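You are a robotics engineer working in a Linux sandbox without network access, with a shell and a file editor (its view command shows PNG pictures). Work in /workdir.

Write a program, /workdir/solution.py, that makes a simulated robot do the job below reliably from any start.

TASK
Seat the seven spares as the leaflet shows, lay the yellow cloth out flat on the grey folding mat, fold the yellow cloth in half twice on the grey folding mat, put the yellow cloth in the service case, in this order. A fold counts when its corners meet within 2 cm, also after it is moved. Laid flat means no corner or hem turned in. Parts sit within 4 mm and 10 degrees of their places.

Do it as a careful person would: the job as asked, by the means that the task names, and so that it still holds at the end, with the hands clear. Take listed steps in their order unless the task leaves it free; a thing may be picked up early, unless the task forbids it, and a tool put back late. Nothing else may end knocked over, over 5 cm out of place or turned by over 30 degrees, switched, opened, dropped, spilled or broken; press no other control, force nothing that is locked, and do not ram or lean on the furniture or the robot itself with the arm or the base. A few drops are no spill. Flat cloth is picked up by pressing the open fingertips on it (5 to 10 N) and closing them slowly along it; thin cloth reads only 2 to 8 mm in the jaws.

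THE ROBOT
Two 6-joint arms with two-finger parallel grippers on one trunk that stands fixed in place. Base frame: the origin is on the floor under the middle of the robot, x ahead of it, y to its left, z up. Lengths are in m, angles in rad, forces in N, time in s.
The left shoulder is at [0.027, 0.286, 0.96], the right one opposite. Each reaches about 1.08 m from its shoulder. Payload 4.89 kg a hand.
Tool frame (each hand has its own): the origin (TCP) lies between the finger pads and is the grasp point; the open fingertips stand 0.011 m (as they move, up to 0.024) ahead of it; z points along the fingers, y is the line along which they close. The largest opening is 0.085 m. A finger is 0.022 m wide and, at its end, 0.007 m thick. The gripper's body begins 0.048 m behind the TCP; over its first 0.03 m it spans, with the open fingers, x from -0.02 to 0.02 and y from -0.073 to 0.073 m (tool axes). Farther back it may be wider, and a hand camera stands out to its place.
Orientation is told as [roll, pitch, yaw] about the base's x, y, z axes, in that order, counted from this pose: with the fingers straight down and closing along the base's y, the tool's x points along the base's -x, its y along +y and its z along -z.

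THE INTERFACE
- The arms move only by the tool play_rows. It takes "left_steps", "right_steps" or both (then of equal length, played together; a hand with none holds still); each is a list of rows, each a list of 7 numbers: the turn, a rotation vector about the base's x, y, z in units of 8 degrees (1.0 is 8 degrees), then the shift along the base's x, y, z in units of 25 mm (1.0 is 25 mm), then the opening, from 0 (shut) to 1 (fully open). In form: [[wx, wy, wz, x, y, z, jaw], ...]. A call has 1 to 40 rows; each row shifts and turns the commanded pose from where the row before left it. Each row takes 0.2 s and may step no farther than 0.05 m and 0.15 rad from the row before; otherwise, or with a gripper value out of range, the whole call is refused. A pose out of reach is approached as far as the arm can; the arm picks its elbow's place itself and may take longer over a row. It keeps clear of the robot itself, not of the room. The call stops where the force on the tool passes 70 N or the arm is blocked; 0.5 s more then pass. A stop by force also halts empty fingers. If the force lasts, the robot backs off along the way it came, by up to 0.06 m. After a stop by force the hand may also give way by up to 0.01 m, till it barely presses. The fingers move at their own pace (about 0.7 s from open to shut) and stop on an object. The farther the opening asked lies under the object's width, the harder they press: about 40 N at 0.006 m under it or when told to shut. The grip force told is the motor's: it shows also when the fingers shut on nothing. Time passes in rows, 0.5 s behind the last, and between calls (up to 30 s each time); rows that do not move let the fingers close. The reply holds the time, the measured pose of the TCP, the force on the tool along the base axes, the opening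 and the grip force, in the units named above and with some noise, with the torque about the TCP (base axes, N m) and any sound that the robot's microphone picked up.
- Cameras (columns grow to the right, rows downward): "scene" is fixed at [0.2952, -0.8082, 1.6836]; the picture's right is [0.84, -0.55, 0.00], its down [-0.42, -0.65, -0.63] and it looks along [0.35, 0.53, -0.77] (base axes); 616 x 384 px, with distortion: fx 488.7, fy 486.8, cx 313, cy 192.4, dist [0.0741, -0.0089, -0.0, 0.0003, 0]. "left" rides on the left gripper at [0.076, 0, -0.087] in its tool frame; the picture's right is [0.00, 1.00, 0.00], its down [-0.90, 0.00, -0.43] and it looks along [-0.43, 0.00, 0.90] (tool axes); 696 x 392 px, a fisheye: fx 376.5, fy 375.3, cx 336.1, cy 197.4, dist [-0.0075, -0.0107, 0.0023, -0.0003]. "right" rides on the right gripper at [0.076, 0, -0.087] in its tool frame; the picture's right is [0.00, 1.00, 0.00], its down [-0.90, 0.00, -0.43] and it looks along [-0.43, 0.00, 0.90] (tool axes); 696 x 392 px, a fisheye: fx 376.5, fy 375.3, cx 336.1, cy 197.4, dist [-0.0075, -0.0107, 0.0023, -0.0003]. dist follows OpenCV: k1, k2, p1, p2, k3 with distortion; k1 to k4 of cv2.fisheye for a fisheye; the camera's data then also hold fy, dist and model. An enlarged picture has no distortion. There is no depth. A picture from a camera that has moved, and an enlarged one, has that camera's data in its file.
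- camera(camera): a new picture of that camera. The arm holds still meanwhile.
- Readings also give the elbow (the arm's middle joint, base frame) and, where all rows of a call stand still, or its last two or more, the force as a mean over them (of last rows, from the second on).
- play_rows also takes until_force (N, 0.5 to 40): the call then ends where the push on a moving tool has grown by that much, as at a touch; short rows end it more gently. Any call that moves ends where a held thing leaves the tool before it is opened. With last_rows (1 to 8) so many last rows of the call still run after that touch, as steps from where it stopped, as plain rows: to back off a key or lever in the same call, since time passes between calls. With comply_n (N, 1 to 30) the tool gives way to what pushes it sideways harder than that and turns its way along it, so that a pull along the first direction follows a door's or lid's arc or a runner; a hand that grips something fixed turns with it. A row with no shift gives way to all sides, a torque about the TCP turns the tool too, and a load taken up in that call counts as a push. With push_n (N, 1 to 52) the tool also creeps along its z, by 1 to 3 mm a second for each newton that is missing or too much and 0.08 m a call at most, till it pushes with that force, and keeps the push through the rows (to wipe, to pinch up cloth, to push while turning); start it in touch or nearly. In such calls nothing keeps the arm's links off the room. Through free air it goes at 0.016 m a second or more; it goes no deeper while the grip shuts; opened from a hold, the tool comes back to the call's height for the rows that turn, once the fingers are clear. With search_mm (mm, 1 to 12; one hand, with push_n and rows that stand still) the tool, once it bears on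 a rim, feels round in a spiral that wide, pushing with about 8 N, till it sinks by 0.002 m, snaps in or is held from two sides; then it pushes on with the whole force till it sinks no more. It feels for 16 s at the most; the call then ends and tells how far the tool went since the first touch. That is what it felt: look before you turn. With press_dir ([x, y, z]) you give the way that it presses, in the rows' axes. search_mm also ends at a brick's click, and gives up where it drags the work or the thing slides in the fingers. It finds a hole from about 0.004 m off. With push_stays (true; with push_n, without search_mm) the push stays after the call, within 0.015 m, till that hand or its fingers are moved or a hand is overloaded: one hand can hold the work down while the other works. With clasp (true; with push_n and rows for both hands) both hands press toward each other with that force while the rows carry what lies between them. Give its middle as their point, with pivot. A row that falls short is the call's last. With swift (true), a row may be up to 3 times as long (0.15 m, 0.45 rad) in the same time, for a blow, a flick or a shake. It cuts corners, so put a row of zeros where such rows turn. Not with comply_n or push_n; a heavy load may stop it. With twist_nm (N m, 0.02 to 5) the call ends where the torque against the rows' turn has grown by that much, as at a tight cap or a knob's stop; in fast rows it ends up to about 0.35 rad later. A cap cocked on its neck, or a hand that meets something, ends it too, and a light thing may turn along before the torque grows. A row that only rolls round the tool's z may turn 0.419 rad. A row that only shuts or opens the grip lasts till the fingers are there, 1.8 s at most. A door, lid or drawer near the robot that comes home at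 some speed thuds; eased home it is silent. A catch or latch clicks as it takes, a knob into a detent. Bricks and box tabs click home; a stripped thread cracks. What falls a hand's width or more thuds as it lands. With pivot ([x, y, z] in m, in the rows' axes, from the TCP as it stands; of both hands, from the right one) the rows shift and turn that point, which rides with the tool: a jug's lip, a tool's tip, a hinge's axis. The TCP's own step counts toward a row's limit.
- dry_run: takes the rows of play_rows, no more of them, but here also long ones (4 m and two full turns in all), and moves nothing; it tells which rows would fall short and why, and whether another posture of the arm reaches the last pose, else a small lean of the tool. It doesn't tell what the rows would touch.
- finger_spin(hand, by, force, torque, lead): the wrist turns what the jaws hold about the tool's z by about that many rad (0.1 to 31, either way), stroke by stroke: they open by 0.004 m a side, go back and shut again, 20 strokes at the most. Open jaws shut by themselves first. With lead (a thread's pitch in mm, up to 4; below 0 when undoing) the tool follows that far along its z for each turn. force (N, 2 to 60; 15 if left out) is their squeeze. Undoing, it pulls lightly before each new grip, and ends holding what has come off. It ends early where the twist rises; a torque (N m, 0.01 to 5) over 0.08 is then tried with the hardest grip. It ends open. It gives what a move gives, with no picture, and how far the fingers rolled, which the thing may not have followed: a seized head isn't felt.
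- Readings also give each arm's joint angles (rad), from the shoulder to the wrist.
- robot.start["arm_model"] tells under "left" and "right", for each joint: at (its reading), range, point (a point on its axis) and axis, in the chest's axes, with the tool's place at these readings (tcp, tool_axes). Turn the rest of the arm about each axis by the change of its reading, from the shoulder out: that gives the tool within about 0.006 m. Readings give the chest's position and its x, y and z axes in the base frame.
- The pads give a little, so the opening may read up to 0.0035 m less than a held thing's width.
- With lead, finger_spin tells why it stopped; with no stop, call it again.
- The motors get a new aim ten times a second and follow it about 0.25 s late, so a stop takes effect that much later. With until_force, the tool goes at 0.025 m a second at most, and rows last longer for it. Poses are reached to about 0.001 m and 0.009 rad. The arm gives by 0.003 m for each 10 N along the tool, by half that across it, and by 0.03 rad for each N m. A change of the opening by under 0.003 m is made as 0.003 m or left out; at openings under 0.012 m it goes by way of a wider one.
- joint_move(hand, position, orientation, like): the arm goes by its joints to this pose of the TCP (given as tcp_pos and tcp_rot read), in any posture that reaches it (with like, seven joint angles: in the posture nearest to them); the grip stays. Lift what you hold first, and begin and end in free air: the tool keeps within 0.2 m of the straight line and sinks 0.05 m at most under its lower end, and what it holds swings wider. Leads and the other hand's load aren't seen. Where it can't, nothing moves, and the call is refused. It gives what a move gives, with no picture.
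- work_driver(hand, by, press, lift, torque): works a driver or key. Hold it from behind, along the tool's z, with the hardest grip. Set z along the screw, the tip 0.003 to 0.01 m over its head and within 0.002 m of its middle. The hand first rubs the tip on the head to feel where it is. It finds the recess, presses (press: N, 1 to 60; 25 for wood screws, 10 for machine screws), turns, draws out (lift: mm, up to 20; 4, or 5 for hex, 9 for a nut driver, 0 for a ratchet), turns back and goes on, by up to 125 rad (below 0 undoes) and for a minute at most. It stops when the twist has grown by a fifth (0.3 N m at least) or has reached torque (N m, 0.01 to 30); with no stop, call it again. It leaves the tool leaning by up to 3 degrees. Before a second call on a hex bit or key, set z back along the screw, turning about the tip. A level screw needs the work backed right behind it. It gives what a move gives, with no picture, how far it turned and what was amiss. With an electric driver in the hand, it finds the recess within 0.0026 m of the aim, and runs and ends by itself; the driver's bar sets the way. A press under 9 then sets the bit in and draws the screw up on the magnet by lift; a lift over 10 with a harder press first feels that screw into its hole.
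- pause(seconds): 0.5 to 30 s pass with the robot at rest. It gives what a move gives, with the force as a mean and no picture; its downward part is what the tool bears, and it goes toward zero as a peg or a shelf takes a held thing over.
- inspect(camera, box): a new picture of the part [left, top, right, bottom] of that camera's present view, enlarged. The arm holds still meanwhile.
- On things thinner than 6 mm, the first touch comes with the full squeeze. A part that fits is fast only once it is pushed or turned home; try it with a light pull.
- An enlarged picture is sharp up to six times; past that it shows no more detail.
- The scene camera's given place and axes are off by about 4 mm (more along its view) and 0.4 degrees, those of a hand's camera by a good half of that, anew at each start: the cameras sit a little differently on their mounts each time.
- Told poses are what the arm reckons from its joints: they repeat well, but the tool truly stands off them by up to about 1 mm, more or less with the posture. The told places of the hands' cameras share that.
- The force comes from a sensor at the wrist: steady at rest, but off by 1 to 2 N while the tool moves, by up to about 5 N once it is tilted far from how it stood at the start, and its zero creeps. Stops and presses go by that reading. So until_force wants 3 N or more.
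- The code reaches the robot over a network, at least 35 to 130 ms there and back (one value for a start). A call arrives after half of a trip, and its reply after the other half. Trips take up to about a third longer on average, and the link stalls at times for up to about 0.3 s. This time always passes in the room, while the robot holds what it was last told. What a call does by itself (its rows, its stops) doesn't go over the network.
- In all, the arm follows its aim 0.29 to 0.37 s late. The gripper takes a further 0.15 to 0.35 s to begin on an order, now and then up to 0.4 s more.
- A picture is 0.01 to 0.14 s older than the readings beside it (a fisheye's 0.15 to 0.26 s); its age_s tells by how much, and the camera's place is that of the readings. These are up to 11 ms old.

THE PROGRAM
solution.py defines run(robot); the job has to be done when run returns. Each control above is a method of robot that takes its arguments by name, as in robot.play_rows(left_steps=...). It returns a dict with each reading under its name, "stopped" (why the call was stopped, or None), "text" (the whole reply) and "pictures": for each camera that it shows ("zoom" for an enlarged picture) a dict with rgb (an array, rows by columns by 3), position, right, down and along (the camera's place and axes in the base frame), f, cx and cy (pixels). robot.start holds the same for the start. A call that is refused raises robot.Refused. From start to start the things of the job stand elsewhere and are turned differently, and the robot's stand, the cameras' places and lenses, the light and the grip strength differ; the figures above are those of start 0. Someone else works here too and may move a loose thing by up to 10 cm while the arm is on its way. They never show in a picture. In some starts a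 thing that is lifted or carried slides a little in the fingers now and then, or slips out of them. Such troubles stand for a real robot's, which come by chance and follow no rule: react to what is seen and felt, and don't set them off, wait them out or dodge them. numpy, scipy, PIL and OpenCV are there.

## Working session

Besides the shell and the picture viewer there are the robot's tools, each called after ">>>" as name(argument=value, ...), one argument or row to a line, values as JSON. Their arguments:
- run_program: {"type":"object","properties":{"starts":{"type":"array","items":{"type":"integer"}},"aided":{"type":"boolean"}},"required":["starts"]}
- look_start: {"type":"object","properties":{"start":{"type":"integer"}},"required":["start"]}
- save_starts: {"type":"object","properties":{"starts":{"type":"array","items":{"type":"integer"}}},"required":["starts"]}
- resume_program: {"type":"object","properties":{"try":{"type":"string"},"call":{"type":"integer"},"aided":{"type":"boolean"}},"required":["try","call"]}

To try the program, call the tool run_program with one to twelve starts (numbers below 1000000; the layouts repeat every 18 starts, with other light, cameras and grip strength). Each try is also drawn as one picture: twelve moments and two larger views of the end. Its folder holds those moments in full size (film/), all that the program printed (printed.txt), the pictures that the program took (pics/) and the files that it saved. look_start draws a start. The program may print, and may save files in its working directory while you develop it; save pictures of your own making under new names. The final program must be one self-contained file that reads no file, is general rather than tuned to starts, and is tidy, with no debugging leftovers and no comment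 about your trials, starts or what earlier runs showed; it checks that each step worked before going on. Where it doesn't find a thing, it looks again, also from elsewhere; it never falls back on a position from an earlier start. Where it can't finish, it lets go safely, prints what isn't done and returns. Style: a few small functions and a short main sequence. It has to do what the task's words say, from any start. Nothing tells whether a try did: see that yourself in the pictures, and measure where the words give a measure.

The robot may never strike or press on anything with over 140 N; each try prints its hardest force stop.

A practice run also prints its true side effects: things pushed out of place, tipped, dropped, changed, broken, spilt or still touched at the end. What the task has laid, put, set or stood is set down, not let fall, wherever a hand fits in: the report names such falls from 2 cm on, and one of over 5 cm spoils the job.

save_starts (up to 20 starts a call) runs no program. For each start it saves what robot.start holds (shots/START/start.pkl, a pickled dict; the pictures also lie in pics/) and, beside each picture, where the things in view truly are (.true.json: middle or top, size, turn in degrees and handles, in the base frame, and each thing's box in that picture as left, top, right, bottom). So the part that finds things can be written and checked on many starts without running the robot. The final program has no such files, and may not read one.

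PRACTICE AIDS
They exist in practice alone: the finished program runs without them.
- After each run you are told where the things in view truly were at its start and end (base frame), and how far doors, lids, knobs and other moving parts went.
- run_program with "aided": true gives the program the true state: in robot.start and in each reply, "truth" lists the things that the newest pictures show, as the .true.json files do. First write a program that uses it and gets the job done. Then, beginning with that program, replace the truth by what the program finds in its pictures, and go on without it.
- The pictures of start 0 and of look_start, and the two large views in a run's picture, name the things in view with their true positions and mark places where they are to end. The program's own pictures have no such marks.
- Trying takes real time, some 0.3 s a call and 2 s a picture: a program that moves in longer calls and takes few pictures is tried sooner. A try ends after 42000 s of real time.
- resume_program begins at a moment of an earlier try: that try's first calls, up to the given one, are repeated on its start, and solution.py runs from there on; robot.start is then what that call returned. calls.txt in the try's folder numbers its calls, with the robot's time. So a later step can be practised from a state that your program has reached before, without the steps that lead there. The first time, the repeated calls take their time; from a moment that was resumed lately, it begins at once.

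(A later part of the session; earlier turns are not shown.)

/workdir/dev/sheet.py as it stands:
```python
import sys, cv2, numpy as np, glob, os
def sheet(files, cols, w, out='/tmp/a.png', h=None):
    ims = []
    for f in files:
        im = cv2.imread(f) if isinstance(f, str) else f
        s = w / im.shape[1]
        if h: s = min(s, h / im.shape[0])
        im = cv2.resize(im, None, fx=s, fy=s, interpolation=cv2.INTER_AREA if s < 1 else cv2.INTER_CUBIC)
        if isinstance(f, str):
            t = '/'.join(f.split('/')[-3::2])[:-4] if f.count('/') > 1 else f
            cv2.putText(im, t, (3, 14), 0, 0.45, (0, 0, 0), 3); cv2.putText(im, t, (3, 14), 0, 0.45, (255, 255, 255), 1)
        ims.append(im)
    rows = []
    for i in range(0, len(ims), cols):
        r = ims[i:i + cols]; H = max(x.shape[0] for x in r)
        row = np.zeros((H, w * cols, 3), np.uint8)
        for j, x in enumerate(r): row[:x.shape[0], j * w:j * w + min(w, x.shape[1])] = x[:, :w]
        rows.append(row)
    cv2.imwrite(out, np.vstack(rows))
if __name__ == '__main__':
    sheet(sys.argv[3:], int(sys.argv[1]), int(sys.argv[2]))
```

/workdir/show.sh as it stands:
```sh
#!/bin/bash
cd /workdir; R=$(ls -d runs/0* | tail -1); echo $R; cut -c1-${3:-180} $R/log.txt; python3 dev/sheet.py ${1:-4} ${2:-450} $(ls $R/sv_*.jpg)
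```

```bash
cd /workdir; cat src/d_see.py src/m_cloth.py src/m_spares.py
```

```text
# ---------------------------------------------------------------- seeing the cloth

CLOTH, CLOTH_TOP = 0.273, MAT_TOP + 0.002
SIDE = {'left': 1, 'right': -1}
Tip = namedtuple('Tip', 'at out flaw index', defaults=(0, 0))
Cloth = namedtuple('Cloth', 'outline area tips pic')


def cross(a, b):
    return a[..., 0] * b[..., 1] - a[..., 1] * b[..., 0]


def fit_line(points):
    """A point on the best line, its direction from the first point to the last, and the largest miss."""
    middle = points.mean(0)
    way = np.linalg.svd(points - middle, full_matrices=False)[2][0]
    return middle, way * np.sign(way @ (points[-1] - points[0])), abs(cross(points - middle, way)).max()


def meet(a, b):
    return a[0] + a[1] * cross(b[0] - a[0], b[1]) / (cross(a[1], b[1]) + 1e-9)


def tips_of(outline):
    """The outline's sharp turns; the flaw tells how unlike a true corner each one looks."""
    before, after = outline - np.roll(outline, 12, 0), np.roll(outline, -12, 0) - outline
    turn = np.arctan2(cross(before, after), (before * after).sum(1))
    tips = []
    for i in np.flatnonzero((turn > 0.6) & (turn == maximum_filter1d(turn, 25, mode='wrap'))):
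        a, b = (fit_line(outline.take(i + way * np.arange(4, 24), 0, mode='wrap')) for way in (-1, 1))
        angle = np.degrees(np.arccos(np.clip(a[1] @ b[1], -1, 1)))
        flaw = max(0, (angle - 98) / 10, (75 - angle) / 40) + norm(meet(a, b) - outline[i]) / 0.004 + max(a[2], b[2]) / 0.003
        tips.append(Tip(outline[i], -unit(a[1] + b[1]), min(flaw, 9), i))
    return tips


def trace(pic, mid, half, scene, px=0.0006):
    """The largest yellow patch near mid, with its outline anticlockwise in 1 mm steps; None if there is none."""
    places = grid(mid, half, px)
    mask = (paint(blur(sample(pic, places, CLOTH_TOP), 1), 'yellow') > 0.5) & ~off_limits(places, scene)
    _, patches = cv2.connectedComponents(cv2.morphologyEx(np.uint8(mask), cv2.MORPH_CLOSE, np.ones((5, 5))))
    sizes = np.bincount(patches[mask], minlength=1)
    if sizes.max() * px ** 2 < 0.005:
        return None
    border = cv2.findContours(np.uint8(patches == sizes.argmax()), cv2.RETR_EXTERNAL, cv2.CHAIN_APPROX_NONE)[0][0][:, 0]
    points = gaussian_filter1d(places[border[:, 1], border[:, 0]], 1, axis=0, mode='wrap')
    area = cross(points, np.roll(points, -1, 0)).sum() / 2
    points = points[::int(np.sign(area))]
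    way = np.r_[0, norm(np.diff(points, axis=0)).cumsum()]
    outline = np.c_[tuple(np.interp(np.arange(0, way[-1], 0.001), way, part) for part in points.T)]
    return Cloth(outline, abs(area) / CLOTH ** 2, tips_of(outline), pic)


def stand_by(arms, hand, scene):
    """Take an empty hand out of the other's way."""
    here, spot = arms.pos(hand), np.r_[np.maximum(scene.mat[:2] + [-0.15, SIDE[hand] * 0.38], [0.42, -1]), TABLE + 0.26]
    if norm(here - spot) > 0.02:
        arms.go(hand, dict(p=[*here[:2], max(here[2], TABLE + 0.2)]), dict(p=spot, yaw=0))


def see_cloth(arms, scene, at, hand='left', radius=0.24):
    """The cloth from above, the view centred on it; None if it is not near at."""
    for _ in range(3):
        arms.jaw[hand] = OPEN
        cloth = trace(arms.view(hand, np.r_[at[:2], CLOTH_TOP], radius, 0.16 + radius, back=0.33 * radius), at, radius + 0.04, scene)
        if cloth is None:
            return None
        middle = (cloth.outline.min(0) + cloth.outline.max(0)) / 2
        pixels = project(cloth.pic, np.c_[cloth.outline, np.full(len(cloth.outline), CLOTH_TOP)])
        if pixels.min() > 8 and (pixels < np.subtract(cloth.pic['rgb'].shape[1::-1], 8)).all() and norm(middle - at[:2]) < 0.09:
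            break
        at = middle
    draw(arms, cloth, middle, hand)  #D
    return cloth


def find_cloth(arms, scene, at):
    """The cloth near at or anywhere else on the table."""
    places = [at, *placed([[0, 0.28], [0, 0], [0.15, 0.3], [0, -0.3], [0, -0.6], [0, 0.55]], scene.mat)]
    for place in places:
        hand = 'left' if place[1] > scene.mat[1] - 0.2 else 'right'
        stand_by(arms, HANDS[hand == 'left'], scene)
        cloth = see_cloth(arms, scene, place, hand)
        if cloth:
            return cloth
    raise Unfinished('the cloth was not found')


def corners_of(cloth):
    """Where the cloth's four sides would meet: near right, far right, far left, near left."""
    centre, _, turn = cv2.minAreaRect(np.float32(cloth.outline))
    sides = []
    for way in wrap(turn, 90) + np.array([180, -90, 0, 90]):
        out, across = local(cloth.outline, np.r_[centre, way]).T
        on_side = np.flatnonzero((out > 0) & (abs(across) < 0.7 * abs(across).max()))
        sides.append(fit_line(cloth.outline[on_side]))
    return np.array([meet(a, b) for a, b in zip(sides, sides[1:] + sides[:1])])


def hem_at(a, b, part):
    """A place on the side from corner a to the next corner b."""
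    return Tip(a + part * (b - a), turned(unit(b - a), -90))


def seams(cloth, px=0.0006):
    """Places inside the outline where an edge that lies on top shows as a line."""
    places = grid(cloth.outline.mean(0), 0.18, px)
    inside = cv2.fillPoly(np.zeros(places.shape[:2], np.uint8), [np.int32((cloth.outline - places[0, 0])[:, ::-1] / px)], 1)
    depth = cv2.distanceTransform(inside, cv2.DIST_L2, 3) * px
    shade, core = np.log(np.nan_to_num(sample(cloth.pic, places, CLOTH_TOP)[..., :2].mean(-1)) + 10), np.float32(depth > 0.003)
    shade, lines = core * (shade - blur(core * shade, 8) / (blur(core, 8) + 1e-6)), 0
    for turn in range(0, 180, 15):
        u, v = np.moveaxis(turned(np.dstack(np.mgrid[-20:21, -20:21]), turn), -1, 0)
        bell = np.exp(-(u / 10) ** 2 - (v / 1.7) ** 2)
        step, ridge = v * bell, (v ** 2 - np.average(v ** 2, weights=bell)) * bell
        lines = np.maximum(lines, np.hypot(*[cv2.filter2D(shade, -1, kernel / abs(kernel).sum()) for kernel in (step, ridge)]))
    return places[(depth > 0.006) & (lines > 3.5 * np.median(lines[depth > 0.006]))]


def flaws(cloth, limit, marks=()):
    """The corners and hems that are turned in, by the outline and marks inside it; each flaw tells how far in it reaches."""
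    corners, points = corners_of(cloth), np.vstack([cloth.outline, *marks])
    outs = turned(unit(np.roll(corners, -1, 0) - corners), -90)
    depths = ((corners - points[:, None]) * outs).sum(-1)
    size = depths.min(1) * (1 + (np.arange(len(points)) < len(cloth.outline))) * (depths.min(1) < 0.06)
    found = []
    while size.max() > limit:
        k = size.argmax()
        sides = depths[k] < depths[k].min() + 0.025
        found.append(Tip(points[k] + depths[k, sides] @ outs[sides], unit(outs[sides].sum(0)), size[k] * np.sqrt(sides.sum())))
        size[norm(points - points[k]) < 0.05] = 0
    log('   flaws', [(t.at.round(3).tolist(), round(heading(t.out)), round(t.flaw * 1000)) for t in found], 'sides', sides_of(corners).round(4), 'diag', norm(corners[:2] - corners[2:]).round(3))  #D
    return found


def sides_of(corners):
    return norm(corners - np.roll(corners, -1, 0))


def corner_tips(arms, scene, cloth):
    """The tips of the cloth's corners; each one's flaw is its height, from the parallax to a second view."""
    middle = cloth.outline.mean(0)
    other = trace(arms.view('left', np.r_[middle, CLOTH_TOP], 0.24, 0.36, -90, back=0.1), middle, 0.28, scene)
    tips = []
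    if other: pickle.dump((cloth.pic, other.pic, arms.thing('yellow cloth')), open('st_%03d.pkl' % arms.n, 'wb'))  #D
    for out in unit(corners_of(cloth) - middle) if other else []:
        seen = np.array([view.outline[view.outline @ out > (view.outline @ out).max() - 0.0012].mean(0) for view in (cloth, other)])
        eyes = np.array([view.pic['position'] for view in (cloth, other)])
        slopes = (seen - eyes[:, :2]) / (eyes[:, 2:] - CLOTH_TOP)
        height = (seen[0] - seen[1]) @ unit(slopes[0] - slopes[1]) / norm(slopes[0] - slopes[1])
        tips.append(Tip(seen[0] - height * slopes[0], out, height))
    for C in [np.array(t['own_corners']) for t in arms.thing('yellow cloth')]: log('   heights', [(round(t.flaw * 1000), round((C[norm(C[:, :2] - t.at).argmin(), 2] - 0.743) * 1000), round(norm(C[:, :2] - t.at).min() * 1000)) for t in tips])  #D
    return tips


def edge_near(arms, hand, tip, lowest=False):
    """The edge of the cloth's top layer at a tip, or of whichever stands out farthest, from close by; None if there is none."""
    pic, pose = arms.look(hand, np.r_[tip.at, CLOTH_TOP], 0.04), np.r_[tip.at, heading(tip.out)]
    steps = np.dstack(np.mgrid[-0.03:0.02:0.0004, -0.013:0.013:0.0004])
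    image = np.nan_to_num(blur(sample(pic, placed(steps, pose), CLOTH_TOP), 1))
    yellow = paint(image, 'yellow') > 0.5
    yellow &= lowest | (image[..., 0] > 0.45 * np.percentile(yellow * image[..., 0], 97))
    covered = yellow.sum(1) > 3
    ends = [end for end in np.flatnonzero(covered[:-1] & ~covered[1:]) if covered[max(0, end - 9):end].sum() == 9]
    log('   edge', hand, (steps[ends, 0, 0] * 1000).round(1))  #D
    if not ends:
        return None
    last = slice(ends[0] - 9, ends[0])
    edge = (steps[ends[-1], 0, 0], 0) if lowest else (steps[ends[0], 0, 0], steps[last][yellow[last]][:, 1].mean())
    return tip._replace(at=placed(edge, pose))


def draw(arms, cloth, mid, tag):  #D
    im = np.nan_to_num(sample(cloth.pic, grid(mid, 0.21, 0.0006), CLOTH_TOP)).astype(np.uint8)[..., ::-1].copy()  #D
    cr = lambda p: tuple(int(v) for v in ((np.asarray(p)[:2] - mid[:2]) / 0.0006 + 350)[::-1])  #D
    for t in cloth.tips: cv2.circle(im, cr(t.at), 9, (255, 0, 0), 2); cv2.putText(im, '%.1f' % t.flaw, cr(t.at + 0.02 * t.out - [-0.005, 0.015]), 0, 1, (255, 255, 255), 3)  #D
    tr = (arms.thing('yellow cloth') or [None])[0]  #D
    for c in tr['own_corners'] if tr else []: cv2.circle(im, cr(c), 7, (0, 0, 255), -1); cv2.putText(im, '%d' % round((c[2] - 0.743) * 1000), cr(np.add(c, [0.008, 0.005, 0])), 0, 0.9, (0, 0, 255), 2)  #D
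    cv2.imwrite('sv_%03d_%s.jpg' % (arms.n, tag), im); pickle.dump((cloth.pic, tr, mid), open('sv_%03d_%s.pkl' % (arms.n, tag), 'wb'))  #D
    log('   cloth', arms.n, tag, 'area %.2f' % cloth.area, tr and tr['lies_open'], tr and tr['own_corners'])  #D


def run(robot):
    arms = Arms(robot)
    try:
        vars(P).update(vars(variant())); CAP[0] = 600
        scene = survey(arms); scene.filled = 7
        pickle.dump((scene.mat, scene.leaflet, scene.case, arms.mount), open('scene.pkl', 'wb'))
        pack_cloth(arms, scene)
    except Unfinished as e:
        print('not done:', e); log('not done', e)
    except Exception:
        import traceback; log(traceback.format_exc()); print('BUG')


def run(robot):
    arms = Arms(robot)
    try:
        scene = survey(arms)
        
        while scene.filled < len(POCKETS):
            seat_next(arms, scene)
    except Unfinished as e:
        print('not done:', e)
    except Exception:  #D
        import traceback; log(traceback.format_exc()); print('BUG')  #D
    arms.say('end', 'right')  #D
```

```bash
cd /workdir; cat src/e_flat.py
```

```text
# ---------------------------------------------------------------- handling the cloth

BITE = 0.037
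CAP = [1e9]  #D


def cloth_place(scene):
    """Where the flat cloth's middle is to be: on the mat, a little toward where both arms reach best."""
    return scene.mat[:2] + [np.clip(0.3 * (0.6 - scene.mat[0]), -0.012, 0.012), 0]


def far_yaws(scene):
    """The hands' yaws at the far hem. Where the right one must lean, its camera is turned away from the case."""
    return dict(left=-90, right=90 if reaches('right', np.r_[cloth_place(scene) + [0.12, -0.085], TABLE + 0.05], 90, 6) else -90)


def finger_goal(hand, inside, z, opening, slant, tip, yaw, pitch=0):
    """The goal with the outer fingertip inside a tip of the cloth, the lower one z over the mat and the hand slanted outward.
    The slant gives way to the trunk and to the arm's reach."""
    side = np.sign(along(yaw + 90) @ tip.out)
    out = side * along(yaw + 90)
    if (slant * out)[0] < -5:
        slant = np.clip(slant, *np.array([-1, 1]) * np.interp(tip.at[0] - inside * out[0], [0.37, 0.47], [18, 45]))
    toward = np.sign(along(yaw) @ (tip.at - ARM_ROOT[hand][:2]))
    slants = np.linspace(slant, np.clip(slant, -10, 10), 20)
    for pitch, slant in [(pitch, less) for less in slants] + [(pitch + toward * more, slants[-1]) for more in range(51)]:
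        frame = axes(yaw, pitch, -side * slant)
        middle = tip.at - out * (inside + opening / 2 * np.cos(np.radians(slant)))
        rise = z + (opening / 2 + 0.007) * abs(frame[2, 1]) + 0.008 * abs(frame[2, 0])
        point = np.r_[middle, MAT_TOP + rise] - frame[:, 2] * tip_ahead(opening)
        if reaches(hand, point + [0, 0, 0.025], yaw, pitch, -side * slant):
            break
    return dict(p=point, yaw=yaw, tilt=(pitch, -side * slant), w=opening)


def fingers(grips, inside, z, opening=0, slant=0, **leg):
    """A leg of finger goals for grips, which give each hand its tip, its yaw and perhaps a pitch."""
    return {**{hand: finger_goal(hand, inside, z, opening, slant, *grip) for hand, grip in grips.items()}, **leg}


def each(hands, n=None, **goal):
    return {**dict.fromkeys(hands, goal), 'n': n} if n else dict.fromkeys(hands, goal)


def has_cloth(arms, *hands):
    return all(arms.jaw[hand] == 0 and arms.width(hand) > 0.0009 for hand in hands)


def hand_yaw(hand, tip, usual, scene):
    """The yaw that closes the fingers most nearly across a tip, near the usual one, and what it costs in awkwardness."""
    points = obstacles(scene)

    def cost(yaw):
        pitch = abs(lean(hand, np.r_[tip.at, MAT_TOP + 0.05], yaw, level=True)[0])
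        room = clearance(tip.at - 0.015 * tip.out, yaw, 0.042, MAT_TOP, scene)
        camera = norm(points - [*tip.at - 0.076 * along(yaw), TABLE + 0.11 - 0.0015 * pitch]).min()
        return (abs(wrap(yaw - 90 - heading(tip.out), 180)) / 30 + max(0, abs(yaw - usual) - 75) / 30 + max(0, pitch - 20) / 5
                + 9 * (room < 0.003) + 9 * (camera < 0.035))

    yaws = -35 * SIDE[hand] + wrap(heading(tip.out) + np.arange(0, 360, 15) + 35 * SIDE[hand])
    return min((cost(yaw), yaw) for yaw in yaws if abs(yaw + 35 * SIDE[hand]) < 145)[::-1]


def hover(arms, goals):
    """Bring hands from wherever they are to 5 cm over their goals; tells whether they got there."""
    far = {hand: norm((arms.pos(hand) - goal['p'])[:2]) > 0.06 for hand, goal in goals.items()}
    rise = {hand: dict(by=[0, 0, max(0, TABLE + 0.06 + 0.1 * far[hand] - arms.pos(hand)[2])]) for hand in goals}
    high = [{hand: dict(goals[hand], by=[0, 0, 0.14]) for hand in goals if far[hand]}] * any(far.values())
    return arms.move(rise, *high, {hand: dict(goal, by=[0, 0, 0.05]) for hand, goal in goals.items()})


def close_along(arms, hands, *legs):
    """Press the fingertips on the cloth and shut them along it by way of the legs."""
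    arms.move(each(hands, 4), *legs, each(hands, w=0), push_n=7)
    if arms.reading['stopped']:
        arms.move(each(hands, w=0), push_n=7)


def pinch(arms, grips, bite=BITE, thick=0.0012, narrow=0.015):
    """Pinch the cloth at its edge: one finger presses on it while the other, down on the mat, ploughs the edge up against that one."""
    def jaws(opening, z=0.003, **leg):
        slant = min(17, np.degrees(thick / (opening + 0.007)))
        return fingers(empty, bite - opening, z, opening, slant, **leg)

    wide = bite + 0.003
    for _ in range(3):
        empty = {hand: grip for hand, grip in grips.items() if not has_cloth(arms, hand)}
        if not hover(arms, jaws(wide)):
            return False
        empty = {hand: (edge_near(arms, hand, tip), yaw) for hand, (tip, yaw) in empty.items()}
        if any(tip is None for tip, _ in empty.values()):
            return False
        arms.move(jaws(wide, 0.03))
        arms.move(jaws(wide, 0.009, step=0.005), jaws(wide, step=0.0021), until_force=8)
        if any(arms.pos(hand)[2] > goal['p'][2] + 0.012 for hand, goal in jaws(wide).items()):
            log('   LANDED HIGH')  #D
            arms.move(each(empty, 2, by=[0, 0, 0.04]))
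            return False
        close_along(arms, empty, *[jaws(opening, n=2) for opening in np.linspace(wide, 0.015, 4)[1:]], *[jaws(narrow, n=3)] * (narrow < 0.015))
        arms.say('shut', *empty)  #D
        arms.move(each(empty, 2, by=[0, 0, 0.02 if thick < 0.002 else 0.01]))
        arms.say('pinch', *empty)  #D
        if has_cloth(arms, *grips):
            return True
    return False


def release(arms):
    """Lower whatever holds the cloth to the table, open it and lift it clear."""
    for hand in HANDS:
        if arms.jaw[hand] == 0:
            if has_cloth(arms, hand) and arms.pos(hand)[2] > TABLE + 0.05:
                arms.go(hand, dict(p=[*arms.pos(hand)[:2], TABLE + 0.04]), step=0.005, until_force=4)
            arms.go(hand, dict(w=0.04), dict(by=[0, 0, 0.06]))


def visit(arms, scene, tips):
    """For each tip that can be got at, a grip of the nearer hand, with the other one out of its way."""
    for tip in sorted(tips, key=lambda tip: (tip.at[1] > scene.mat[1] - 0.05, heading(tip.out))):
        hand = 'left' if tip.at[1] > scene.mat[1] - 0.05 else 'right'
        yaw, cost = hand_yaw(hand, tip._replace(at=tip.at + 0.01 * tip.out), arms.angles(hand)[0], scene)
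        log('   visit', hand, tip.at, round(heading(tip.out)), round(tip.flaw * 1000), round(yaw), round(cost, 1))  #D
        if cost < 6:
            stand_by(arms, HANDS[hand == 'left'], scene)
            yield {hand: (tip, yaw)}, tip.flaw


def iron(arms, grip, depth):
    """Pin the cloth with one finger, skim outward with the other and press it down on what is turned up."""
    def spread(opening, z=0.002, skim=0.004, **leg):
        return fingers(grip, pin - opening, z, opening, -np.degrees(skim / (opening + 0.007)), **leg)

    pin = np.clip(depth + 0.04, 0.06, 0.09)
    if hover(arms, spread(0.016)):
        arms.move(spread(0.016, 0.015, step=0.02), spread(0.016, n=3))
        strokes = [spread(opening, n=3) for opening in np.linspace(0.016, pin - 0.012, 5)[1:]]
        arms.move(each(grip, 3), *strokes, each(grip, 2), spread(pin - 0.012, skim=0, n=4), each(grip, 3), push_n=6)
        arms.move(each(grip, 3, by=[0, 0, 0.05]))


def uncurl(arms, grip, height, pile=0):
    """Bend a raised corner the other way: press its tip down and push it back a little, so that the cloth behind it arches.
    The inner finger stands higher by the pile of further layers under it."""
    def at(more, z, opening=0.026, **leg):
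        return fingers(grip, inside + more, z + pile / 2, opening, np.degrees(pile / (opening + 0.007)), **leg)

    inside, push = 0.004 - 0.6 * height, np.clip(height, 0.007, 0.012)
    if hover(arms, at(0.02, 0)):
        arms.move(at(0.02, 0.02, n=2), at(0.016, 0.012, n=2), at(0.002, 0.005, n=4), at(0, 0.004, n=1))
        arms.move(each(grip, 4), at(push, 0.003, 0.026 - push, n=4), each(grip, 4), push_n=6)
        arms.move(each(grip, 3, by=[0, 0, 0.05]))


def press_ear(arms, grip):
    """Flatten a corner that curls downward: press on its arch, coming down inward so that the tip is not tucked under."""
    if hover(arms, fingers(grip, 0.008, 0.004)):
        arms.move(fingers(grip, 0.008, 0.016, n=2), fingers(grip, 0.017, 0.003, n=5))
        arms.move(each(grip, 6), push_n=7)
        arms.move(each(grip, 3, by=[0, 0, 0.05]))


# ---------------------------------------------------------------- laying the cloth flat

def trail(arms, scene, hand):
    """Let the cloth hang from one hand and draw it out along the mat; tells whether it is still held."""
    def at(y, z):
        return dict(p=[scene.mat[0] - 0.03, scene.mat[1] + y, z], yaw=0)

    here = arms.pos(hand)
    arms.go(hand, dict(p=[*(here[:2] + at(-0.12, 0)['p'][:2]) / 2, TABLE + 0.36]), at(-0.17, TABLE + 0.43), step=0.04)
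    if has_cloth(arms, hand):
        arms.go(hand, at(-0.05, TABLE + 0.36), at(0.22, TABLE + 0.08), at(0.28, TABLE + 0.035), step=0.035)
    arms.say('trailed', hand)  #D
    return has_cloth(arms, hand)


def lay(arms, scene, by_corners):
    """Spread the cloth between both hands, let it hang before the table, draw it over the edge onto the mat and let go."""
    start, span = (arms.pos('left') + arms.pos('right'))[:2] / 2, (arms.pos('left') - arms.pos('right'))[:2]
    yaws = dict(left=-90, right=90) if by_corners else far_yaws(scene)
    width, turn = norm(span), wrap(heading(span) - 90)
    edge, (x, y) = scene.mat[0] - 0.218, cloth_place(scene)

    def both(x, z, y=y, skew=0):
        return {hand: dict(p=[*[x, y] + side * along(90 + skew) * width / 2, TABLE + z], yaw=yaws[hand]) for hand, side in SIDE.items()}

    legs = []
    for part in 0.25, 0.5, 0.75, 1:
        at = start + part * ([edge + 0.1, y] - start)
        legs.append(both(at[0], min(0.34, 0.06 + 0.4 * part), at[1], (1 - part) * turn))
        for hand in HANDS:
            legs[-1][hand]['yaw'] += (1 - part) * (arms.angles(hand)[0] - yaws[hand])
    arms.move(*legs, step=0.04)
    log('   span before %.3f' % width)  #D
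    width = max(width, 0.3) if by_corners else width + 0.015
    arms.move(both(edge + 0.1, 0.34), step=0.005, until_force=3)
    arms.say('taut', *HANDS)  #D
    width = arms.pos('left')[1] - arms.pos('right')[1] - 0.005
    log('   span %.3f' % width)  #D
    if has_cloth(arms, *HANDS):
        arms.move(both(edge - 0.04, 0.33), both(edge - 0.04, 0.14))
        arms.move(both(edge + 0.05, 0.08 if by_corners else 0.1), step=0.04)
    if by_corners:
        end, short = x + CLOTH / 2 - np.clip((CLOTH - width) / 2, 0.012, 0.035), both(x + 0.035, 0.05)
        yaws = dict(left=-45, right=45)
        arms.move(dict(short, step=0.035), both(end, 0.04), step=0.02)
    else:
        hems = {hand: (Tip(np.array([x + CLOTH / 2, y + side * width / 2]), along(0)), yaws[hand]) for hand, side in SIDE.items()}
        arms.move(fingers(hems, 0.1, 0.08, step=0.03), fingers(hems, BITE, 0.05, step=0.015))
        arms.move(each(HANDS, w=OPEN), each(HANDS, 3), each(HANDS, 3, by=[0.02, 0, 0.02]))
    arms.say('laid', *HANDS)  #D


def near_hem(cloth, scene):
    """Grips on the near hem of a cloth that is nearly open, away from its corners, or None if the hands cannot get there."""
    near_right, _, _, near_left = corners_of(cloth)
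    turn, length = heading(near_left - near_right) - 90, norm(near_left - near_right)
    tips = {hand: hem_at(near_left, near_right, 0.5 - side * 0.093 / length) for hand, side in SIDE.items()}
    fits = {hand: hand_yaw(hand, tip, far_yaws(scene)[hand] + turn, scene) for hand, tip in tips.items()}
    log('   hem', tips['left'].at, tips['right'].at, fits)  #D
    if length > 0.24 and max(cost for _, cost in fits.values()) < 3:
        return {hand: (tip, fits[hand][0]) for hand, tip in tips.items()}
    return None


def best_pair(cloth, scene, failed):
    """Grips at the two tips most like neighbouring corners, or None."""
    pairs = []
    for a, b in permutations(cloth.tips, 2):
        span = a.at - b.at
        if 0.18 < norm(span) < 0.3 and abs(wrap(heading(span) - 80)) < 90:
            beyond = cross(span, cloth.outline.mean(0) - b.at) < 0
            first, second = (a, b) if beyond else (b, a)
            hem = np.roll(cloth.outline, -first.index, 0)[:(second.index - first.index) % len(cloth.outline)]
            cost = a.flaw + b.flaw + max(0, abs(norm(span) - CLOTH) - 0.005) / 0.015 + abs(wrap(heading(span) - 90)) / 60
            cost += abs(cross(hem - b.at, unit(span))).max() / 0.015 + 4 * (tries_at(a.at, failed) + tries_at(b.at, failed))
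            pairs.append((cost + (not beyond), len(pairs), dict(left=a, right=b), heading(span)))
    for cost, _, tips, way in sorted(pairs)[:4]:
        fits = {hand: hand_yaw(hand, tip, way - 180 * (hand == 'left'), scene) for hand, tip in tips.items()}
        log('   pair %.1f' % cost, tips['left'].at, tips['right'].at, fits)  #D
        if max(cost for _, cost in fits.values()) < 3:
            return {hand: (tip, fits[hand][0]) for hand, tip in tips.items()}
    return None


def best_corner(cloth, scene, last, failed):
    """A grip for one hand at the likeliest corner, far from the last grip if there was one, or None."""
    grips = []
    for tip in cloth.tips:
        hand = 'left' if tip.at[1] > scene.mat[1] - 0.2 and norm(tip.at - ARM_ROOT['left'][:2]) < norm(tip.at - ARM_ROOT['right'][:2]) + 0.15 else 'right'
        yaw, cost = hand_yaw(hand, tip, 0, scene)
        if cost < 8:
            cost += tip.flaw - sum(norm(tip.at - place) for place in last) / 0.02 + 9 * tries_at(tip.at, failed)
            grips.append((cost, len(grips), {hand: (tip, yaw)}))
    log('   corner', grips and min(grips))  #D
    return min(grips)[2] if grips else None


def neighbour(arms, scene):
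    """With the cloth trailing from a corner in the left hand, a grip for the right at the next corner or the hem near it, or None."""
    held = arms.pos('left')[:2]
    cloth = see_cloth(arms, scene, held - [0, 0.2], 'right')
    if cloth is None or norm(cloth.outline - held).max() < 0.3:
        return None
    reach = norm(cloth.outline - held)
    axis, ring = unit(cloth.outline[reach.argmax()] - held), np.flatnonzero(abs(reach - 0.26) < 0.02)
    widest = ring[abs(cross(cloth.outline[ring] - held, axis)).argmax()]
    hem = hem_at(*cloth.outline.take([widest - 8, widest + 8], 0, mode='wrap'), 0.5)._replace(flaw=1.5)
    tip = min([hem] + [tip for tip in cloth.tips if 0.21 < norm(tip.at - held) < 0.28], key=lambda tip: tip.flaw)
    yaw, cost = hand_yaw('right', tip, heading(held - tip.at), scene)
    log('   neighbour', tip, yaw, cost)  #D
    return {'right': (tip, yaw)} if cost < 4 else None


def in_place(cloth, scene):
    """Whether the cloth lies about square on the mat and within its edges."""
    corners = local(corners_of(cloth), scene.mat)
    return abs(corners).max() < 0.176 and abs(wrap(heading(corners[1] - corners[0]))) < 10


def lies_flat(cloth, scene):
    return in_place(cloth, scene) and abs(sides_of(corners_of(cloth)) - CLOTH - 0.003).max() < 0.011 and not flaws(cloth, 0.018)


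def smooth(arms, scene, cloth):
    """Iron out what is turned in on the open cloth and flatten its raised corners; gives the cloth as it then lies."""
    turned_in = flaws(cloth, 0.012, seams(cloth))
    if 0 < len(turned_in) <= 6:
        for job in visit(arms, scene, turned_in):
            iron(arms, *job)
        cloth = find_cloth(arms, scene, cloth_place(scene))
    for again in False, True:
        tips = lies_flat(cloth, scene) and corner_tips(arms, scene, cloth) or []
        tips = [tip for k, tip in enumerate(tips) if tip.flaw > P.raised or tip.flaw < 0.001 and not again and P.press]
        if not tips:
            break
        for grip, height in visit(arms, scene, tips):
            uncurl(arms, grip, height) if height > P.raised else press_ear(arms, grip)
        cloth = find_cloth(arms, scene, cloth_place(scene))
    return cloth


def flatten(arms, scene, at):
    """Lay the cloth out flat on the mat, taking it up again by better corners, and at last by a hem, until it is."""
    last, failed, areas = [], [], [0]
    for _ in range(30):
        if arms.reading['clock'] > CAP[0]: break  #D
        cloth = find_cloth(arms, scene, at)
        at = cloth_place(scene)
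        if cloth.area > 0.93 and in_place(cloth, scene):
            cloth = smooth(arms, scene, cloth)
            if lies_flat(cloth, scene):
                return cloth
        gaining = cloth.area > 0.5 and (len(areas) < 3 or cloth.area > min(0.94 + 0.1 * (len(areas) > 6), max(areas[:-1]) + 0.04))
        hem = gaining and cloth.area > 0.85 and not failed and near_hem(cloth, scene)
        grips = hem or gaining and best_pair(cloth, scene, failed) or best_corner(cloth, scene, last, failed)
        if not grips:
            break
        if len(grips) == 1:
            stand_by(arms, HANDS['left' in grips], scene)
        if not pinch(arms, grips):
            failed += [tip.at for hand, (tip, _) in grips.items() if not has_cloth(arms, hand)]
            release(arms)
            stand_by(arms, 'left', scene)
            scene.case = find_case(arms, scene.filled, scene.case)
        elif len(grips) == 2:
            lay(arms, scene, not hem)
            last, failed, areas = [], [], areas + [cloth.area]
        else:
            last, failed, areas = [arms.pos(hand)[:2] for hand in grips if trail(arms, scene, hand)], [], [0]
            grips = has_cloth(arms, 'left') and neighbour(arms, scene)
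            if grips and pinch(arms, grips):
                lay(arms, scene, True)
                last = []
        release(arms)
    raise Unfinished('the cloth could not be laid flat')
```

```bash
cd /workdir; cat src/f_fold.py; ls -la --time-style=full-iso runs | tail -5; nproc
```

```text
# ---------------------------------------------------------------- folding and stowing the cloth

RIDGE = 0.042


def straddle(grips, z, **leg):
    """A leg with the fingers open to both sides of each tip."""
    return fingers(grips, -RIDGE / 2, z, RIDGE, **leg)


def land(arms, grips, sweep=0):
    """Set the fingertips down on the grips; they come in from inside, along the hands' x, to sweep a curled hem outward."""
    def at(back, z, **leg):
        middle = np.mean([tip.at for tip, *_ in grips.values()], 0)
        return straddle({hand: (tip._replace(at=tip.at + back * unit(middle - tip.at)), *rest) for hand, (tip, *rest) in grips.items()}, z, **leg)

    arms.move(at(sweep, 0.022, step=0.015), at(sweep, 0.012, n=2), at(0.2 * sweep, 0.005, n=4), at(0, 0.004, n=1))


def gather(arms, grips, sweep=0):
    """Pinch up a ridge of flat cloth between the fingers; tells whether all hands hold one."""
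    for _ in range(3):
        empty = {hand: grip for hand, grip in grips.items() if not has_cloth(arms, hand)}
        if not hover(arms, straddle(empty, 0.004)):
            return False
        land(arms, empty, sweep)
        if SNAP > 1: [snap(arms, h, np.r_[g[0].at, 0.75], 0.06, 'land') for h, g in empty.items()]  #D
        close_along(arms, empty, each(empty, 7, w=0.014))
        arms.move(fingers(empty, 0, 0.02, n=3))
        arms.say('gathered', *empty)  #D
        if SNAP > 1: [snap(arms, h, np.r_[g[0].at, 0.76], 0.06, 'got') for h, g in empty.items()]  #D
        if has_cloth(arms, *grips):
            return True
    return False


def left_behind(arms, hand, tip, depth):
    """How much of the mat is still covered, down to a depth inside the edge that a hand has lifted."""
    pic, pose = arms.look(hand, np.r_[tip.at, CLOTH_TOP], 0.06), np.r_[tip.at, heading(tip.out)]
    places = placed(np.dstack(np.mgrid[-depth:-0.001:0.001, -0.01:0.01:0.001]), pose)
    cv2.imwrite('sv_%03d_behind.jpg' % arms.n, pic['rgb'][::-1, ::-1, ::-1]); log('   behind %.2f' % (paint(sample(pic, places, CLOTH_TOP), 'yellow') > 0.5).mean()); truth_gaps(arms); pickle.dump((pic, tip.at, tip.out), open('bh_%03d.pkl' % arms.n, 'wb'))  #D
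    return (paint(sample(pic, places, CLOTH_TOP), 'yellow') > 0.5).mean()


def gather_hems(arms, tip):
    """Gather both hems of the doubled cloth in the left hand; gives its grip or None. The upper layer would slide on the
    lower one, so the fingertips push it back, then rock onto their outer edges and drag the strip that they have bared."""
    def grip(inside, pitch=0):
        at = tip.at - (inside + 0.011 * along(pitch)[0]) * tip.out
        return {'left': (Tip(at, turned(tip.out, 90)), heading(tip.out) - 180, pitch)}

    for overhang in P.over, P.over + 0.003, P.over - 0.003:
        tip = hover(arms, straddle(grip(-overhang), 0.004)) and edge_near(arms, 'left', tip, lowest=True)
        if not tip:
            return None
        land(arms, grip(-overhang))
        for _ in range(2):
            arms.move(each(['left'], 3), straddle(grip(P.inside), 0.003, n=5), each(['left'], 2), push_n=4)
            arms.say('slid', 'left')  #D
            tip = edge_near(arms, 'left', tip, lowest=True) or tip
        held = grip(P.inside, P.pitch)
        arms.move(straddle(held, 0.002, n=8), each(['left'], 2), push_n=4)
        if SNAP: arms.say('rocked', 'left'); snap(arms, 'left', np.r_[tip.at - 0.01 * tip.out, 0.75], 0.05, 'on')  #D
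        close_along(arms, held, each(held, 7, w=0.014))
        arms.move(fingers(held, 0, 0.02, n=3))
        arms.say('hems', 'left')  #D
        if has_cloth(arms, 'left') and left_behind(arms, 'left', tip, 0.008) < 0.6:
            return held['left']
        arms.move(fingers(held, 0, 0.004, n=4))
        arms.move(each(held, 3), each(held, 7, w=RIDGE + 0.01), each(held, 3), push_n=4)
    return None


def drape(arms, scene, grips, slack):
    """Lift the cloth by the ridge that both hands hold, so that its halves hang together, and draw it down toward the robot."""
    span = grips['left'][0].at - grips['right'][0].at
    start, turn = grips['right'][0].at + span / 2, heading(span) - 90
    end = scene.mat[:2] + np.clip([0.48 - scene.mat[0], 0.3 * (0.11 - scene.mat[1])], [-0.155, -0.02], [-0.04, 0.02])
    run_up = min(0.28, scene.mat[0] + 0.15 - end[0])

    def line(part, middle):
        return {hand: (Tip(middle + SIDE[hand] * (norm(span) - slack) / 2 * along(90 + part * turn), along(180 + part * turn)),
                       yaw - (1 - part) * turn, *pitch) for hand, (_, yaw, *pitch) in grips.items()}

    arms.move(fingers(line(1, start), 0, 0.04), fingers(line(1, start), 0, 0.15), step=0.015)
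    arms.say('up', *HANDS)  #D
    arms.move(*[fingers(line(part, end + [run_up, 0] + part * (start - end - [run_up, 0])), 0, 0.15, 0, P.slant * (1 - part))
                for part in (0.75, 0.5, 0.25, 0)], step=0.02)
    if has_cloth(arms, *HANDS):
        if SNAP: sideview(arms, np.r_[end + [run_up, 0], 0.82], 'hang', 0.15)  #D
        crease = line(0, end)
        path = (run_up - 0.02, 0.135, P.slant), (0.6 * run_up, 0.105, P.slant), (0.1, 0.072, P.slant), (0.055, 0.04, 32), (0.023, 0.014, 45)
        arms.move(*[fingers(crease, inside, z, 0, slant) for inside, z, slant in path], step=0.015)
        arms.say('draped', *HANDS)  #D
        arms.move(fingers(crease, 0.023, 0.014, 0.04, 45, n=4), each(HANDS, 5), fingers(crease, -0.014, 0.014, 0.04, 45, n=5),
                  each(HANDS, 3), each(HANDS, 3, by=[0, 0, 0.04]))


def fold_once(arms, scene, cloth):
    """Fold the flat cloth along its middle line from far to near."""
    near_right, far_right, far_left, near_left = corners_of(cloth)
    far, near = (far_right + far_left) / 2, (near_right + near_left) / 2
    yaw = heading(far - near)
    pitch = lean('left', np.r_[hem_at(far, near, 0.5 - P.span).at, MAT_TOP + 0.06], yaw, level=True)[0]
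    grips = {hand: (hem_at(far, near, 0.5 - P.span * side), yaw, pitch) for hand, side in SIDE.items()}
    if gather(arms, grips, P.sweep):
        drape(arms, scene, grips, P.slack1)


def fold_again(arms, scene, cloth):
    """Fold the doubled cloth along the line from the middle of its hems to the middle of its crease."""
    near_right, far_right, far_left, near_left = corners_of(cloth)
    hems, crease = (far_right + far_left) / 2, (near_right + near_left) / 2
    out = unit(hems - crease)
    grips = dict(left=gather_hems(arms, Tip(hems, out)), right=(Tip(crease + 0.013 * out, turned(out, 90)), heading(out), 15))
    if grips['left'] and gather(arms, grips):
        drape(arms, scene, grips, P.slack2)
ROUNDS = 1; SNAP = 1; FORCE = 1; P = SimpleNamespace(press=1, redo=0, tall=0.008, narrow=0.015, bite=0.045, thick=0.0078, span=0.46, sweep=0.015, raised=0.005, slant=25, pitch=23, over=0.009, inside=0.003, slack1=0, slack2=0.006)  #D


def settle(arms, scene, cloth):
    """Uncurl the free corners of the folded cloth if they stand up; gives the cloth as it then lies."""
    for _ in range(2):
        for grip, height in visit(arms, scene, [tip for tip in corner_tips(arms, scene, cloth)[2:3] if tip.flaw > P.tall]):
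            uncurl(arms, grip, height - 0.003, 0.004)
            cloth = find_cloth(arms, scene, cloth.outline.mean(0))
            log('FIX', arms.n, round(arms.reading['clock'])); truth_gaps(arms); close_up(arms, cloth, [2], 'fix')  #D
            break
        else:
            break
    return cloth


def stow(arms, scene, cloth):
    """Pinch all layers at the first crease, draw the folded cloth over the case's wall and lay it in the large compartment."""
    stand_by(arms, 'left', scene)
    scene.case = find_case(arms, scene.filled, scene.case)
    tip = hem_at(*corners_of(cloth)[:2], 0.5)
    hems = {'right': (tip, heading(tip.out) + 90)}
    goal = {'right': (Tip(placed([-0.057, -0.04], scene.case), along(scene.case[2] - 90)), scene.case[2])}
    if clearance(tip.at - 0.02 * tip.out, hems['right'][1], 0.05, MAT_TOP, scene) < 0.005 or not pinch(arms, hems, P.bite, P.thick, P.narrow):
        return
    arms.move(fingers(hems, 0.06, 0.06, step=0.01), fingers(goal, 0.06, 0.06, step=0.015))
    arms.move(fingers(goal, 0.008, 0.035), step=0.01)
    arms.move(fingers(goal, 0, 0.011), step=0.005, until_force=5)
    arms.say('stowed', 'right')  #D
    arms.move(fingers(goal, -0.022, 0.013, 0.026, n=4), each(goal, 4), each(goal, 4, by=[0, 0, 0.07]))


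def has_shape(cloth, across, deep):
    """Whether the cloth covers just the rectangle that it should: layers that are out of line stand out of it."""
    misses = sides_of(corners_of(cloth)) - [deep, across, deep, across]
    log('   SHAPE', (misses * 1000).round(1), 'fill %.3f' % (cloth.area * CLOTH ** 2 / (across * deep)))  #D
    return -0.012 < misses.min() and misses.max() < 0.012 and cloth.area * CLOTH ** 2 > 0.92 * across * deep


def folds_seen(cloth, scene):
    """How often the cloth lies neatly folded: 0, 1 or 2 times on the mat, 3 for twice in the case; None if in no such way."""
    if cloth.area < 0.4 and abs(local(cloth.outline, scene.case) + [0.059, 0]).max() < 0.095:
        return 3 if has_shape(cloth, 0.14, 0.14) else None
    if not in_place(cloth, scene):
        return None
    if cloth.area < 0.4:
        return 2 if has_shape(cloth, 0.14, 0.14) else None
    if cloth.area < 0.7:
        return 1 if has_shape(cloth, 0.277, 0.139) else None
    return 0 if lies_flat(cloth, scene) else None


def pack_cloth(arms, scene):
    """Flatten, fold twice and stow the cloth. A step that changed nothing is repeated; after one that spoilt it, all begins anew."""
    at = placed([0, 0.28], scene.mat)
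    for _ in range(ROUNDS + (P.redo > 0)):
        cloth, stage = flatten(arms, scene, at), 0
        log('FLAT', arms.n, round(arms.reading['clock'])); truth_gaps(arms)  #D
        for _ in range(7):
            (fold_once, fold_again, stow)[stage](arms, scene, cloth)
            release(arms)
            cloth = find_cloth(arms, scene, placed(*[([-0.07, 0], scene.mat), ([-0.07, -0.07], scene.mat), ([-0.059, 0], scene.case)][stage]))
            seen, at = folds_seen(cloth, scene), cloth.outline.mean(0)
            log(('FOLD1', 'FOLD2', 'STOW')[stage], seen, arms.n, round(arms.reading['clock'])); truth_gaps(arms)  #D
            if SNAP: sideview(arms, np.r_[at, 0.75], 'f%d' % stage, 0.15 if stage == 0 else 0.1)  #D
            close_up(arms, cloth, [1, 2] if stage == 0 else [2], 'c%d' % stage)  #D
            if seen is None and cloth.area < (0.62, 0.34, 0)[stage] and FORCE: seen = stage + 1  #D
            if seen == 2 and stage == 1: cloth = settle(arms, scene, cloth)  #D
            if seen == P.redo > 0: P.redo = 0; CAP[0] = 900; break  #D
            if seen not in (stage, stage + 1):
                break
            if seen == 3:
                return
            stage = seen
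    raise Unfinished('the cloth could not be folded and stowed')


def truth_gaps(arms):  #D
    for t in arms.thing('yellow cloth'):  #D
        C = np.array(t['own_corners']); P = (0, 1), (2, 3), (1, 2), (3, 0), (0, 2), (1, 3)  #D
        log('   GAPS', [round(norm(C[i] - C[j]) * 1000) for i, j in P], '2d', [round(norm((C[i] - C[j])[:2]) * 1000) for i, j in P], 'z', ((C[:, 2] - 0.743) * 1000).round(), t['lies_open'])  #D


def close_up(arms, cloth, ks, tag):  #D
    h = 'left' if arms.pos('left')[2] > arms.pos('right')[2] else 'right'  #D
    for k in ks:  #D
        at = corners_of(cloth)[k]; pic = arms.look(h, np.r_[at, 0.748], 0.05)  #D
        pickle.dump((pic, at, corners_of(cloth), arms.thing('yellow cloth')), open('cu_%03d_%s_%d.pkl' % (arms.n, tag, k), 'wb'))  #D
drwxr-xr-x   4 agent agent  4096 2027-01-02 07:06:18.415305893 +0000 096_start3
drwxr-xr-x   4 agent agent  4096 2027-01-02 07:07:17.027308695 +0000 096_start4
drwxr-xr-x   4 agent agent  4096 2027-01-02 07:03:05.439296668 +0000 096_start5
drwxr-xr-x   4 agent agent  4096 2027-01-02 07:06:00.379305031 +0000 096_start7
drwxr-xr-x   4 agent agent  4096 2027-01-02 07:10:59.875319349 +0000 096_start9
2
```

>>> resume_program(
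  try="096_start7",
  call=70,
  aided=true,
)

```text
start 7: the program ran to its end; ended at 238 s after 66 calls; force stops 0; side effects: none; picture: runs/097_start7/film.png
truly, at the start (base frame, m): oil bottle middle [0.706, -0.586, 0.782], turned 12.0 degrees; grease pot middle [0.834, -0.428, 0.762], turned 146.0 degrees; filter cartridge middle [0.678, -0.408, 0.764], turned -180.0 degrees; spare relay middle [0.714, -0.457, 0.762], turned 127.0 degrees; shock absorber middle [0.579, -0.393, 0.77], turned -14.0 degrees; suction cup middle [0.631, -0.455, 0.761], turned 70.0 degrees; suction cup middle [0.784, -0.562, 0.761], turned -161.0 degrees; yellow cloth middle [0.682, 0.306, 0.756], its own corners [[0.668, 0.399, 0.741], [0.664, 0.311, 0.741], [0.666, 0.166, 0.743], [0.779, 0.339, 0.741]], 31% lying open; grey folding mat top [0.738, 0.043, 0.742], turned -90.0 degrees; case top [0.661, -0.25, 0.744], turned -90.0 degrees
truly, at the end (base frame, m): oil bottle middle [0.706, -0.586, 0.782], turned 12.0 degrees; grease pot middle [0.834, -0.428, 0.762], turned 146.0 degrees; filter cartridge middle [0.678, -0.408, 0.764], turned -180.0 degrees; spare relay middle [0.714, -0.457, 0.762], turned 127.0 degrees; shock absorber middle [0.579, -0.393, 0.77], turned -14.0 degrees; suction cup middle [0.631, -0.455, 0.761], turned 70.0 degrees; suction cup middle [0.784, -0.562, 0.761], turned -161.0 degrees; yellow cloth middle [0.644, 0.024, 0.745], its own corners [[0.505, -0.088, 0.735], [0.754, -0.081, 0.754], [0.775, 0.172, 0.743], [0.507, 0.136, 0.75]], 92% lying open; grey folding mat top [0.738, 0.043, 0.742], turned -90.0 degrees; case top [0.661, -0.25, 0.744], turned -90.0 degrees; service case middle [0.72, -0.25, 0.752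], turned -90.0 degrees
```

```bash
cd /workdir; ./show.sh 4 480 | cut -c1-260
```

```text
runs/097_start7
VARIANT s=7, op='ff'
   cloth 5 left area 1.03 0.99 [[0.869, -0.094, 0.748], [0.594, -0.087, 0.743], [0.594, 0.18, 0.749], [0.867, 0.176, 0.743]]
   flaws [([0.594, -0.095], -135, 18)] sides [0.2802 0.2769 0.2768 0.2762] diag [0.388 0.397]
   GAPS [275, 273, 267, 270, 388, 379] 2d [275, 273, 267, 270, 388, 379] z [5. 0. 6. 0.] 0.99
START 5 140
  8  150s( 295) slid     left  p=[0.5632 0.1506 0.7675] a=[-90.   0.   1.] w=0.0169 F=[3.8 0.3 5.1] g=2
  8  150s( 295) slid     right p=[ 0.562  -0.0646  0.7674] a=[90.  0. -1.] w=0.0166 F=[2.7 0.4 6. ] g=2
   edge left [-8.8]
   want [0.502  0.1613] seen [0.5108 0.1613] [[[0.779, -0.103, 0.748], [0.531, -0.067, 0.741], [0.513, 0.178, 0.747], [0.787, 0.172, 0.743]]]
   edge right [-10.4]
   want [ 0.502 -0.075] seen [ 0.5124 -0.075 ] [[[0.779, -0.103, 0.748], [0.531, -0.067, 0.741], [0.513, 0.178, 0.747], [0.787, 0.172, 0.743]]]
 20  164s( 313) faces    left  p=[0.5025 0.1615 0.7635] a=[-90.  -0.  45.] w=0.0022 F=[-1.2 -2.8 -3.4] g=21
 20  164s( 313) faces    right p=[ 0.5016 -0.0751  0.7636] a=[ 90.   0. -45.] w=0.0014 F=[-0.9 -1.3 -0.1] g=21
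   snap 22 faces 0.99 [[0.779, -0.103, 0.748], [0.532, -0.068, 0.741], [0.516, 0.179, 0.75], [0.787, 0.172, 0.743]]
   snap 24 faces 0.99 [[0.779, -0.103, 0.748], [0.532, -0.068, 0.741], [0.516, 0.179, 0.75], [0.787, 0.172, 0.743]]
 25  168s( 325) faces up left  p=[0.5328 0.1614 0.8577] a=[-90.  -0.  45.] w=0.0022 F=[-1.1 -2.6 -3.6] g=21
 25  168s( 325) faces up right p=[ 0.5331 -0.0748  0.8574] a=[ 90.  -0. -45.] w=0.0014 F=[-0.9 -1.   0.3] g=20
 27  173s( 339) taut     left  p=[0.6007 0.1664 1.0643] a=[-90.   0.  -0.] w=0.0022 F=[ 0.1 -1.9 -0.1] g=20
 27  173s( 339) taut     right p=[ 0.5997 -0.0805  1.0647] a=[90.  0. -0.] w=0.0014 F=[-0.2  1.7 -0.3] g=20
   side 30 hang [[[0.475, -0.099, 0.77], [0.481, -0.072, 1.016], [0.481, 0.183, 1.036], [0.446, 0.169, 0.764]]]
   lay slant 0 width 0.244
 33  182s( 371) laid     left  p=[0.8424 0.1648 0.785 ] a=[-90.  -0.   0.] w=0.0022 F=[-0.1  0.2 -0.2] g=21
 33  182s( 371) laid     right p=[ 0.8426 -0.0791  0.7854] a=[90. -0.  0.] w=0.0014 F=[-0.8 -0.2  0.6] g=21
   side 34 laid [[[0.594, -0.109, 0.743], [0.836, -0.071, 0.748], [0.843, 0.183, 0.766], [0.579, 0.165, 0.745]]]
   cloth 39 left area 1.03 1.0 [[0.594, -0.109, 0.743], [0.845, -0.07, 0.754], [0.855, 0.183, 0.743], [0.579, 0.165, 0.745]]
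   flaws [([0.871, -0.091], -42, 35)] sides [0.2773 0.2765 0.2799 0.2786] diag [0.396 0.391]
   GAPS [254, 277, 253, 274, 392, 355] 2d [254, 277, 253, 274, 392, 355] z [ 0. 11.  0.  2.] 1.0
START 39 193
 42  202s( 396) slid     left  p=[0.5626 0.1419 0.7674] a=[-90.   0.   0.] w=0.0158 F=[3.2 2.  5.5] g=2
 42  202s( 396) slid     right p=[ 0.5614 -0.076   0.7673] a=[90.  0. -1.] w=0.0169 F=[ 3.9 -0.7  5.9] g=2
   edge left [-24.4]
   want [0.502  0.1523] seen [0.5264 0.1523] [[[0.507, -0.102, 0.732], [0.758, -0.08, 0.754], [0.782, 0.173, 0.743], [0.525, 0.166, 0.741]]]
   edge right [-10.]
   want [ 0.502  -0.0863] seen [ 0.512  -0.0863] [[[0.507, -0.102, 0.732], [0.758, -0.08, 0.754], [0.782, 0.173, 0.743], [0.525, 0.166, 0.741]]]
 54  218s( 417) faces    left  p=[0.5018 0.1531 0.7638] a=[-90.  -0.  45.] w=0.0000 F=[-1.4 -3.  -3.3] g=15
 54  218s( 417) faces    right p=[ 0.5017 -0.086   0.7633] a=[ 90.   0. -45.] w=0.0112 F=[-0.9 -1.5 -0.9] g=21
   snap 56 faces 0.98 [[0.511, -0.102, 0.746], [0.754, -0.081, 0.754], [0.781, 0.172, 0.743], [0.525, 0.168, 0.741]]
   snap 58 faces 0.98 [[0.511, -0.102, 0.746], [0.754, -0.081, 0.754], [0.781, 0.172, 0.743], [0.525, 0.168, 0.741]]
 59  222s( 428) faces up left  p=[0.5323 0.1514 0.8575] a=[-90.  -0.  45.] w=0.0000 F=[-0.9 -2.5 -3.7] g=16
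 59  222s( 428) faces up right p=[ 0.5328 -0.0867  0.8576] a=[ 90.  -0. -45.] w=0.0112 F=[-1.2 -1.6 -0.2] g=20
   cloth 66 left area 0.93 0.92 [[0.505, -0.088, 0.735], [0.754, -0.081, 0.754], [0.775, 0.172, 0.743], [0.507, 0.136, 0.75]]
   flaws [([0.78, -0.104], -45, 40)] sides [0.2543 0.2818 0.2779 0.2458] diag [0.382 0.366]
   GAPS [250, 270, 254, 225, 375, 329] 2d [249, 270, 254, 224, 375, 329] z [-8. 11.  0.  7.] 0.92
END 66 238
```

```bash
cd /workdir; ls runs/097_start7; ./show.sh 4 480 >/dev/null
```

```text
calls.txt
film
film.png
log.txt
pics
printed.txt
solution.py
sv_005_left.jpg
sv_005_left.pkl
sv_011_edge.jpg
sv_015_edge.jpg
sv_022_faces.jpg
sv_024_faces.jpg
sv_030_hang_s.jpg
sv_034_laid_s.jpg
sv_039_left.jpg
sv_039_left.pkl
sv_045_edge.jpg
sv_049_edge.jpg
sv_056_faces.jpg
sv_058_faces.jpg
sv_066_left.jpg
sv_066_left.pkl
```

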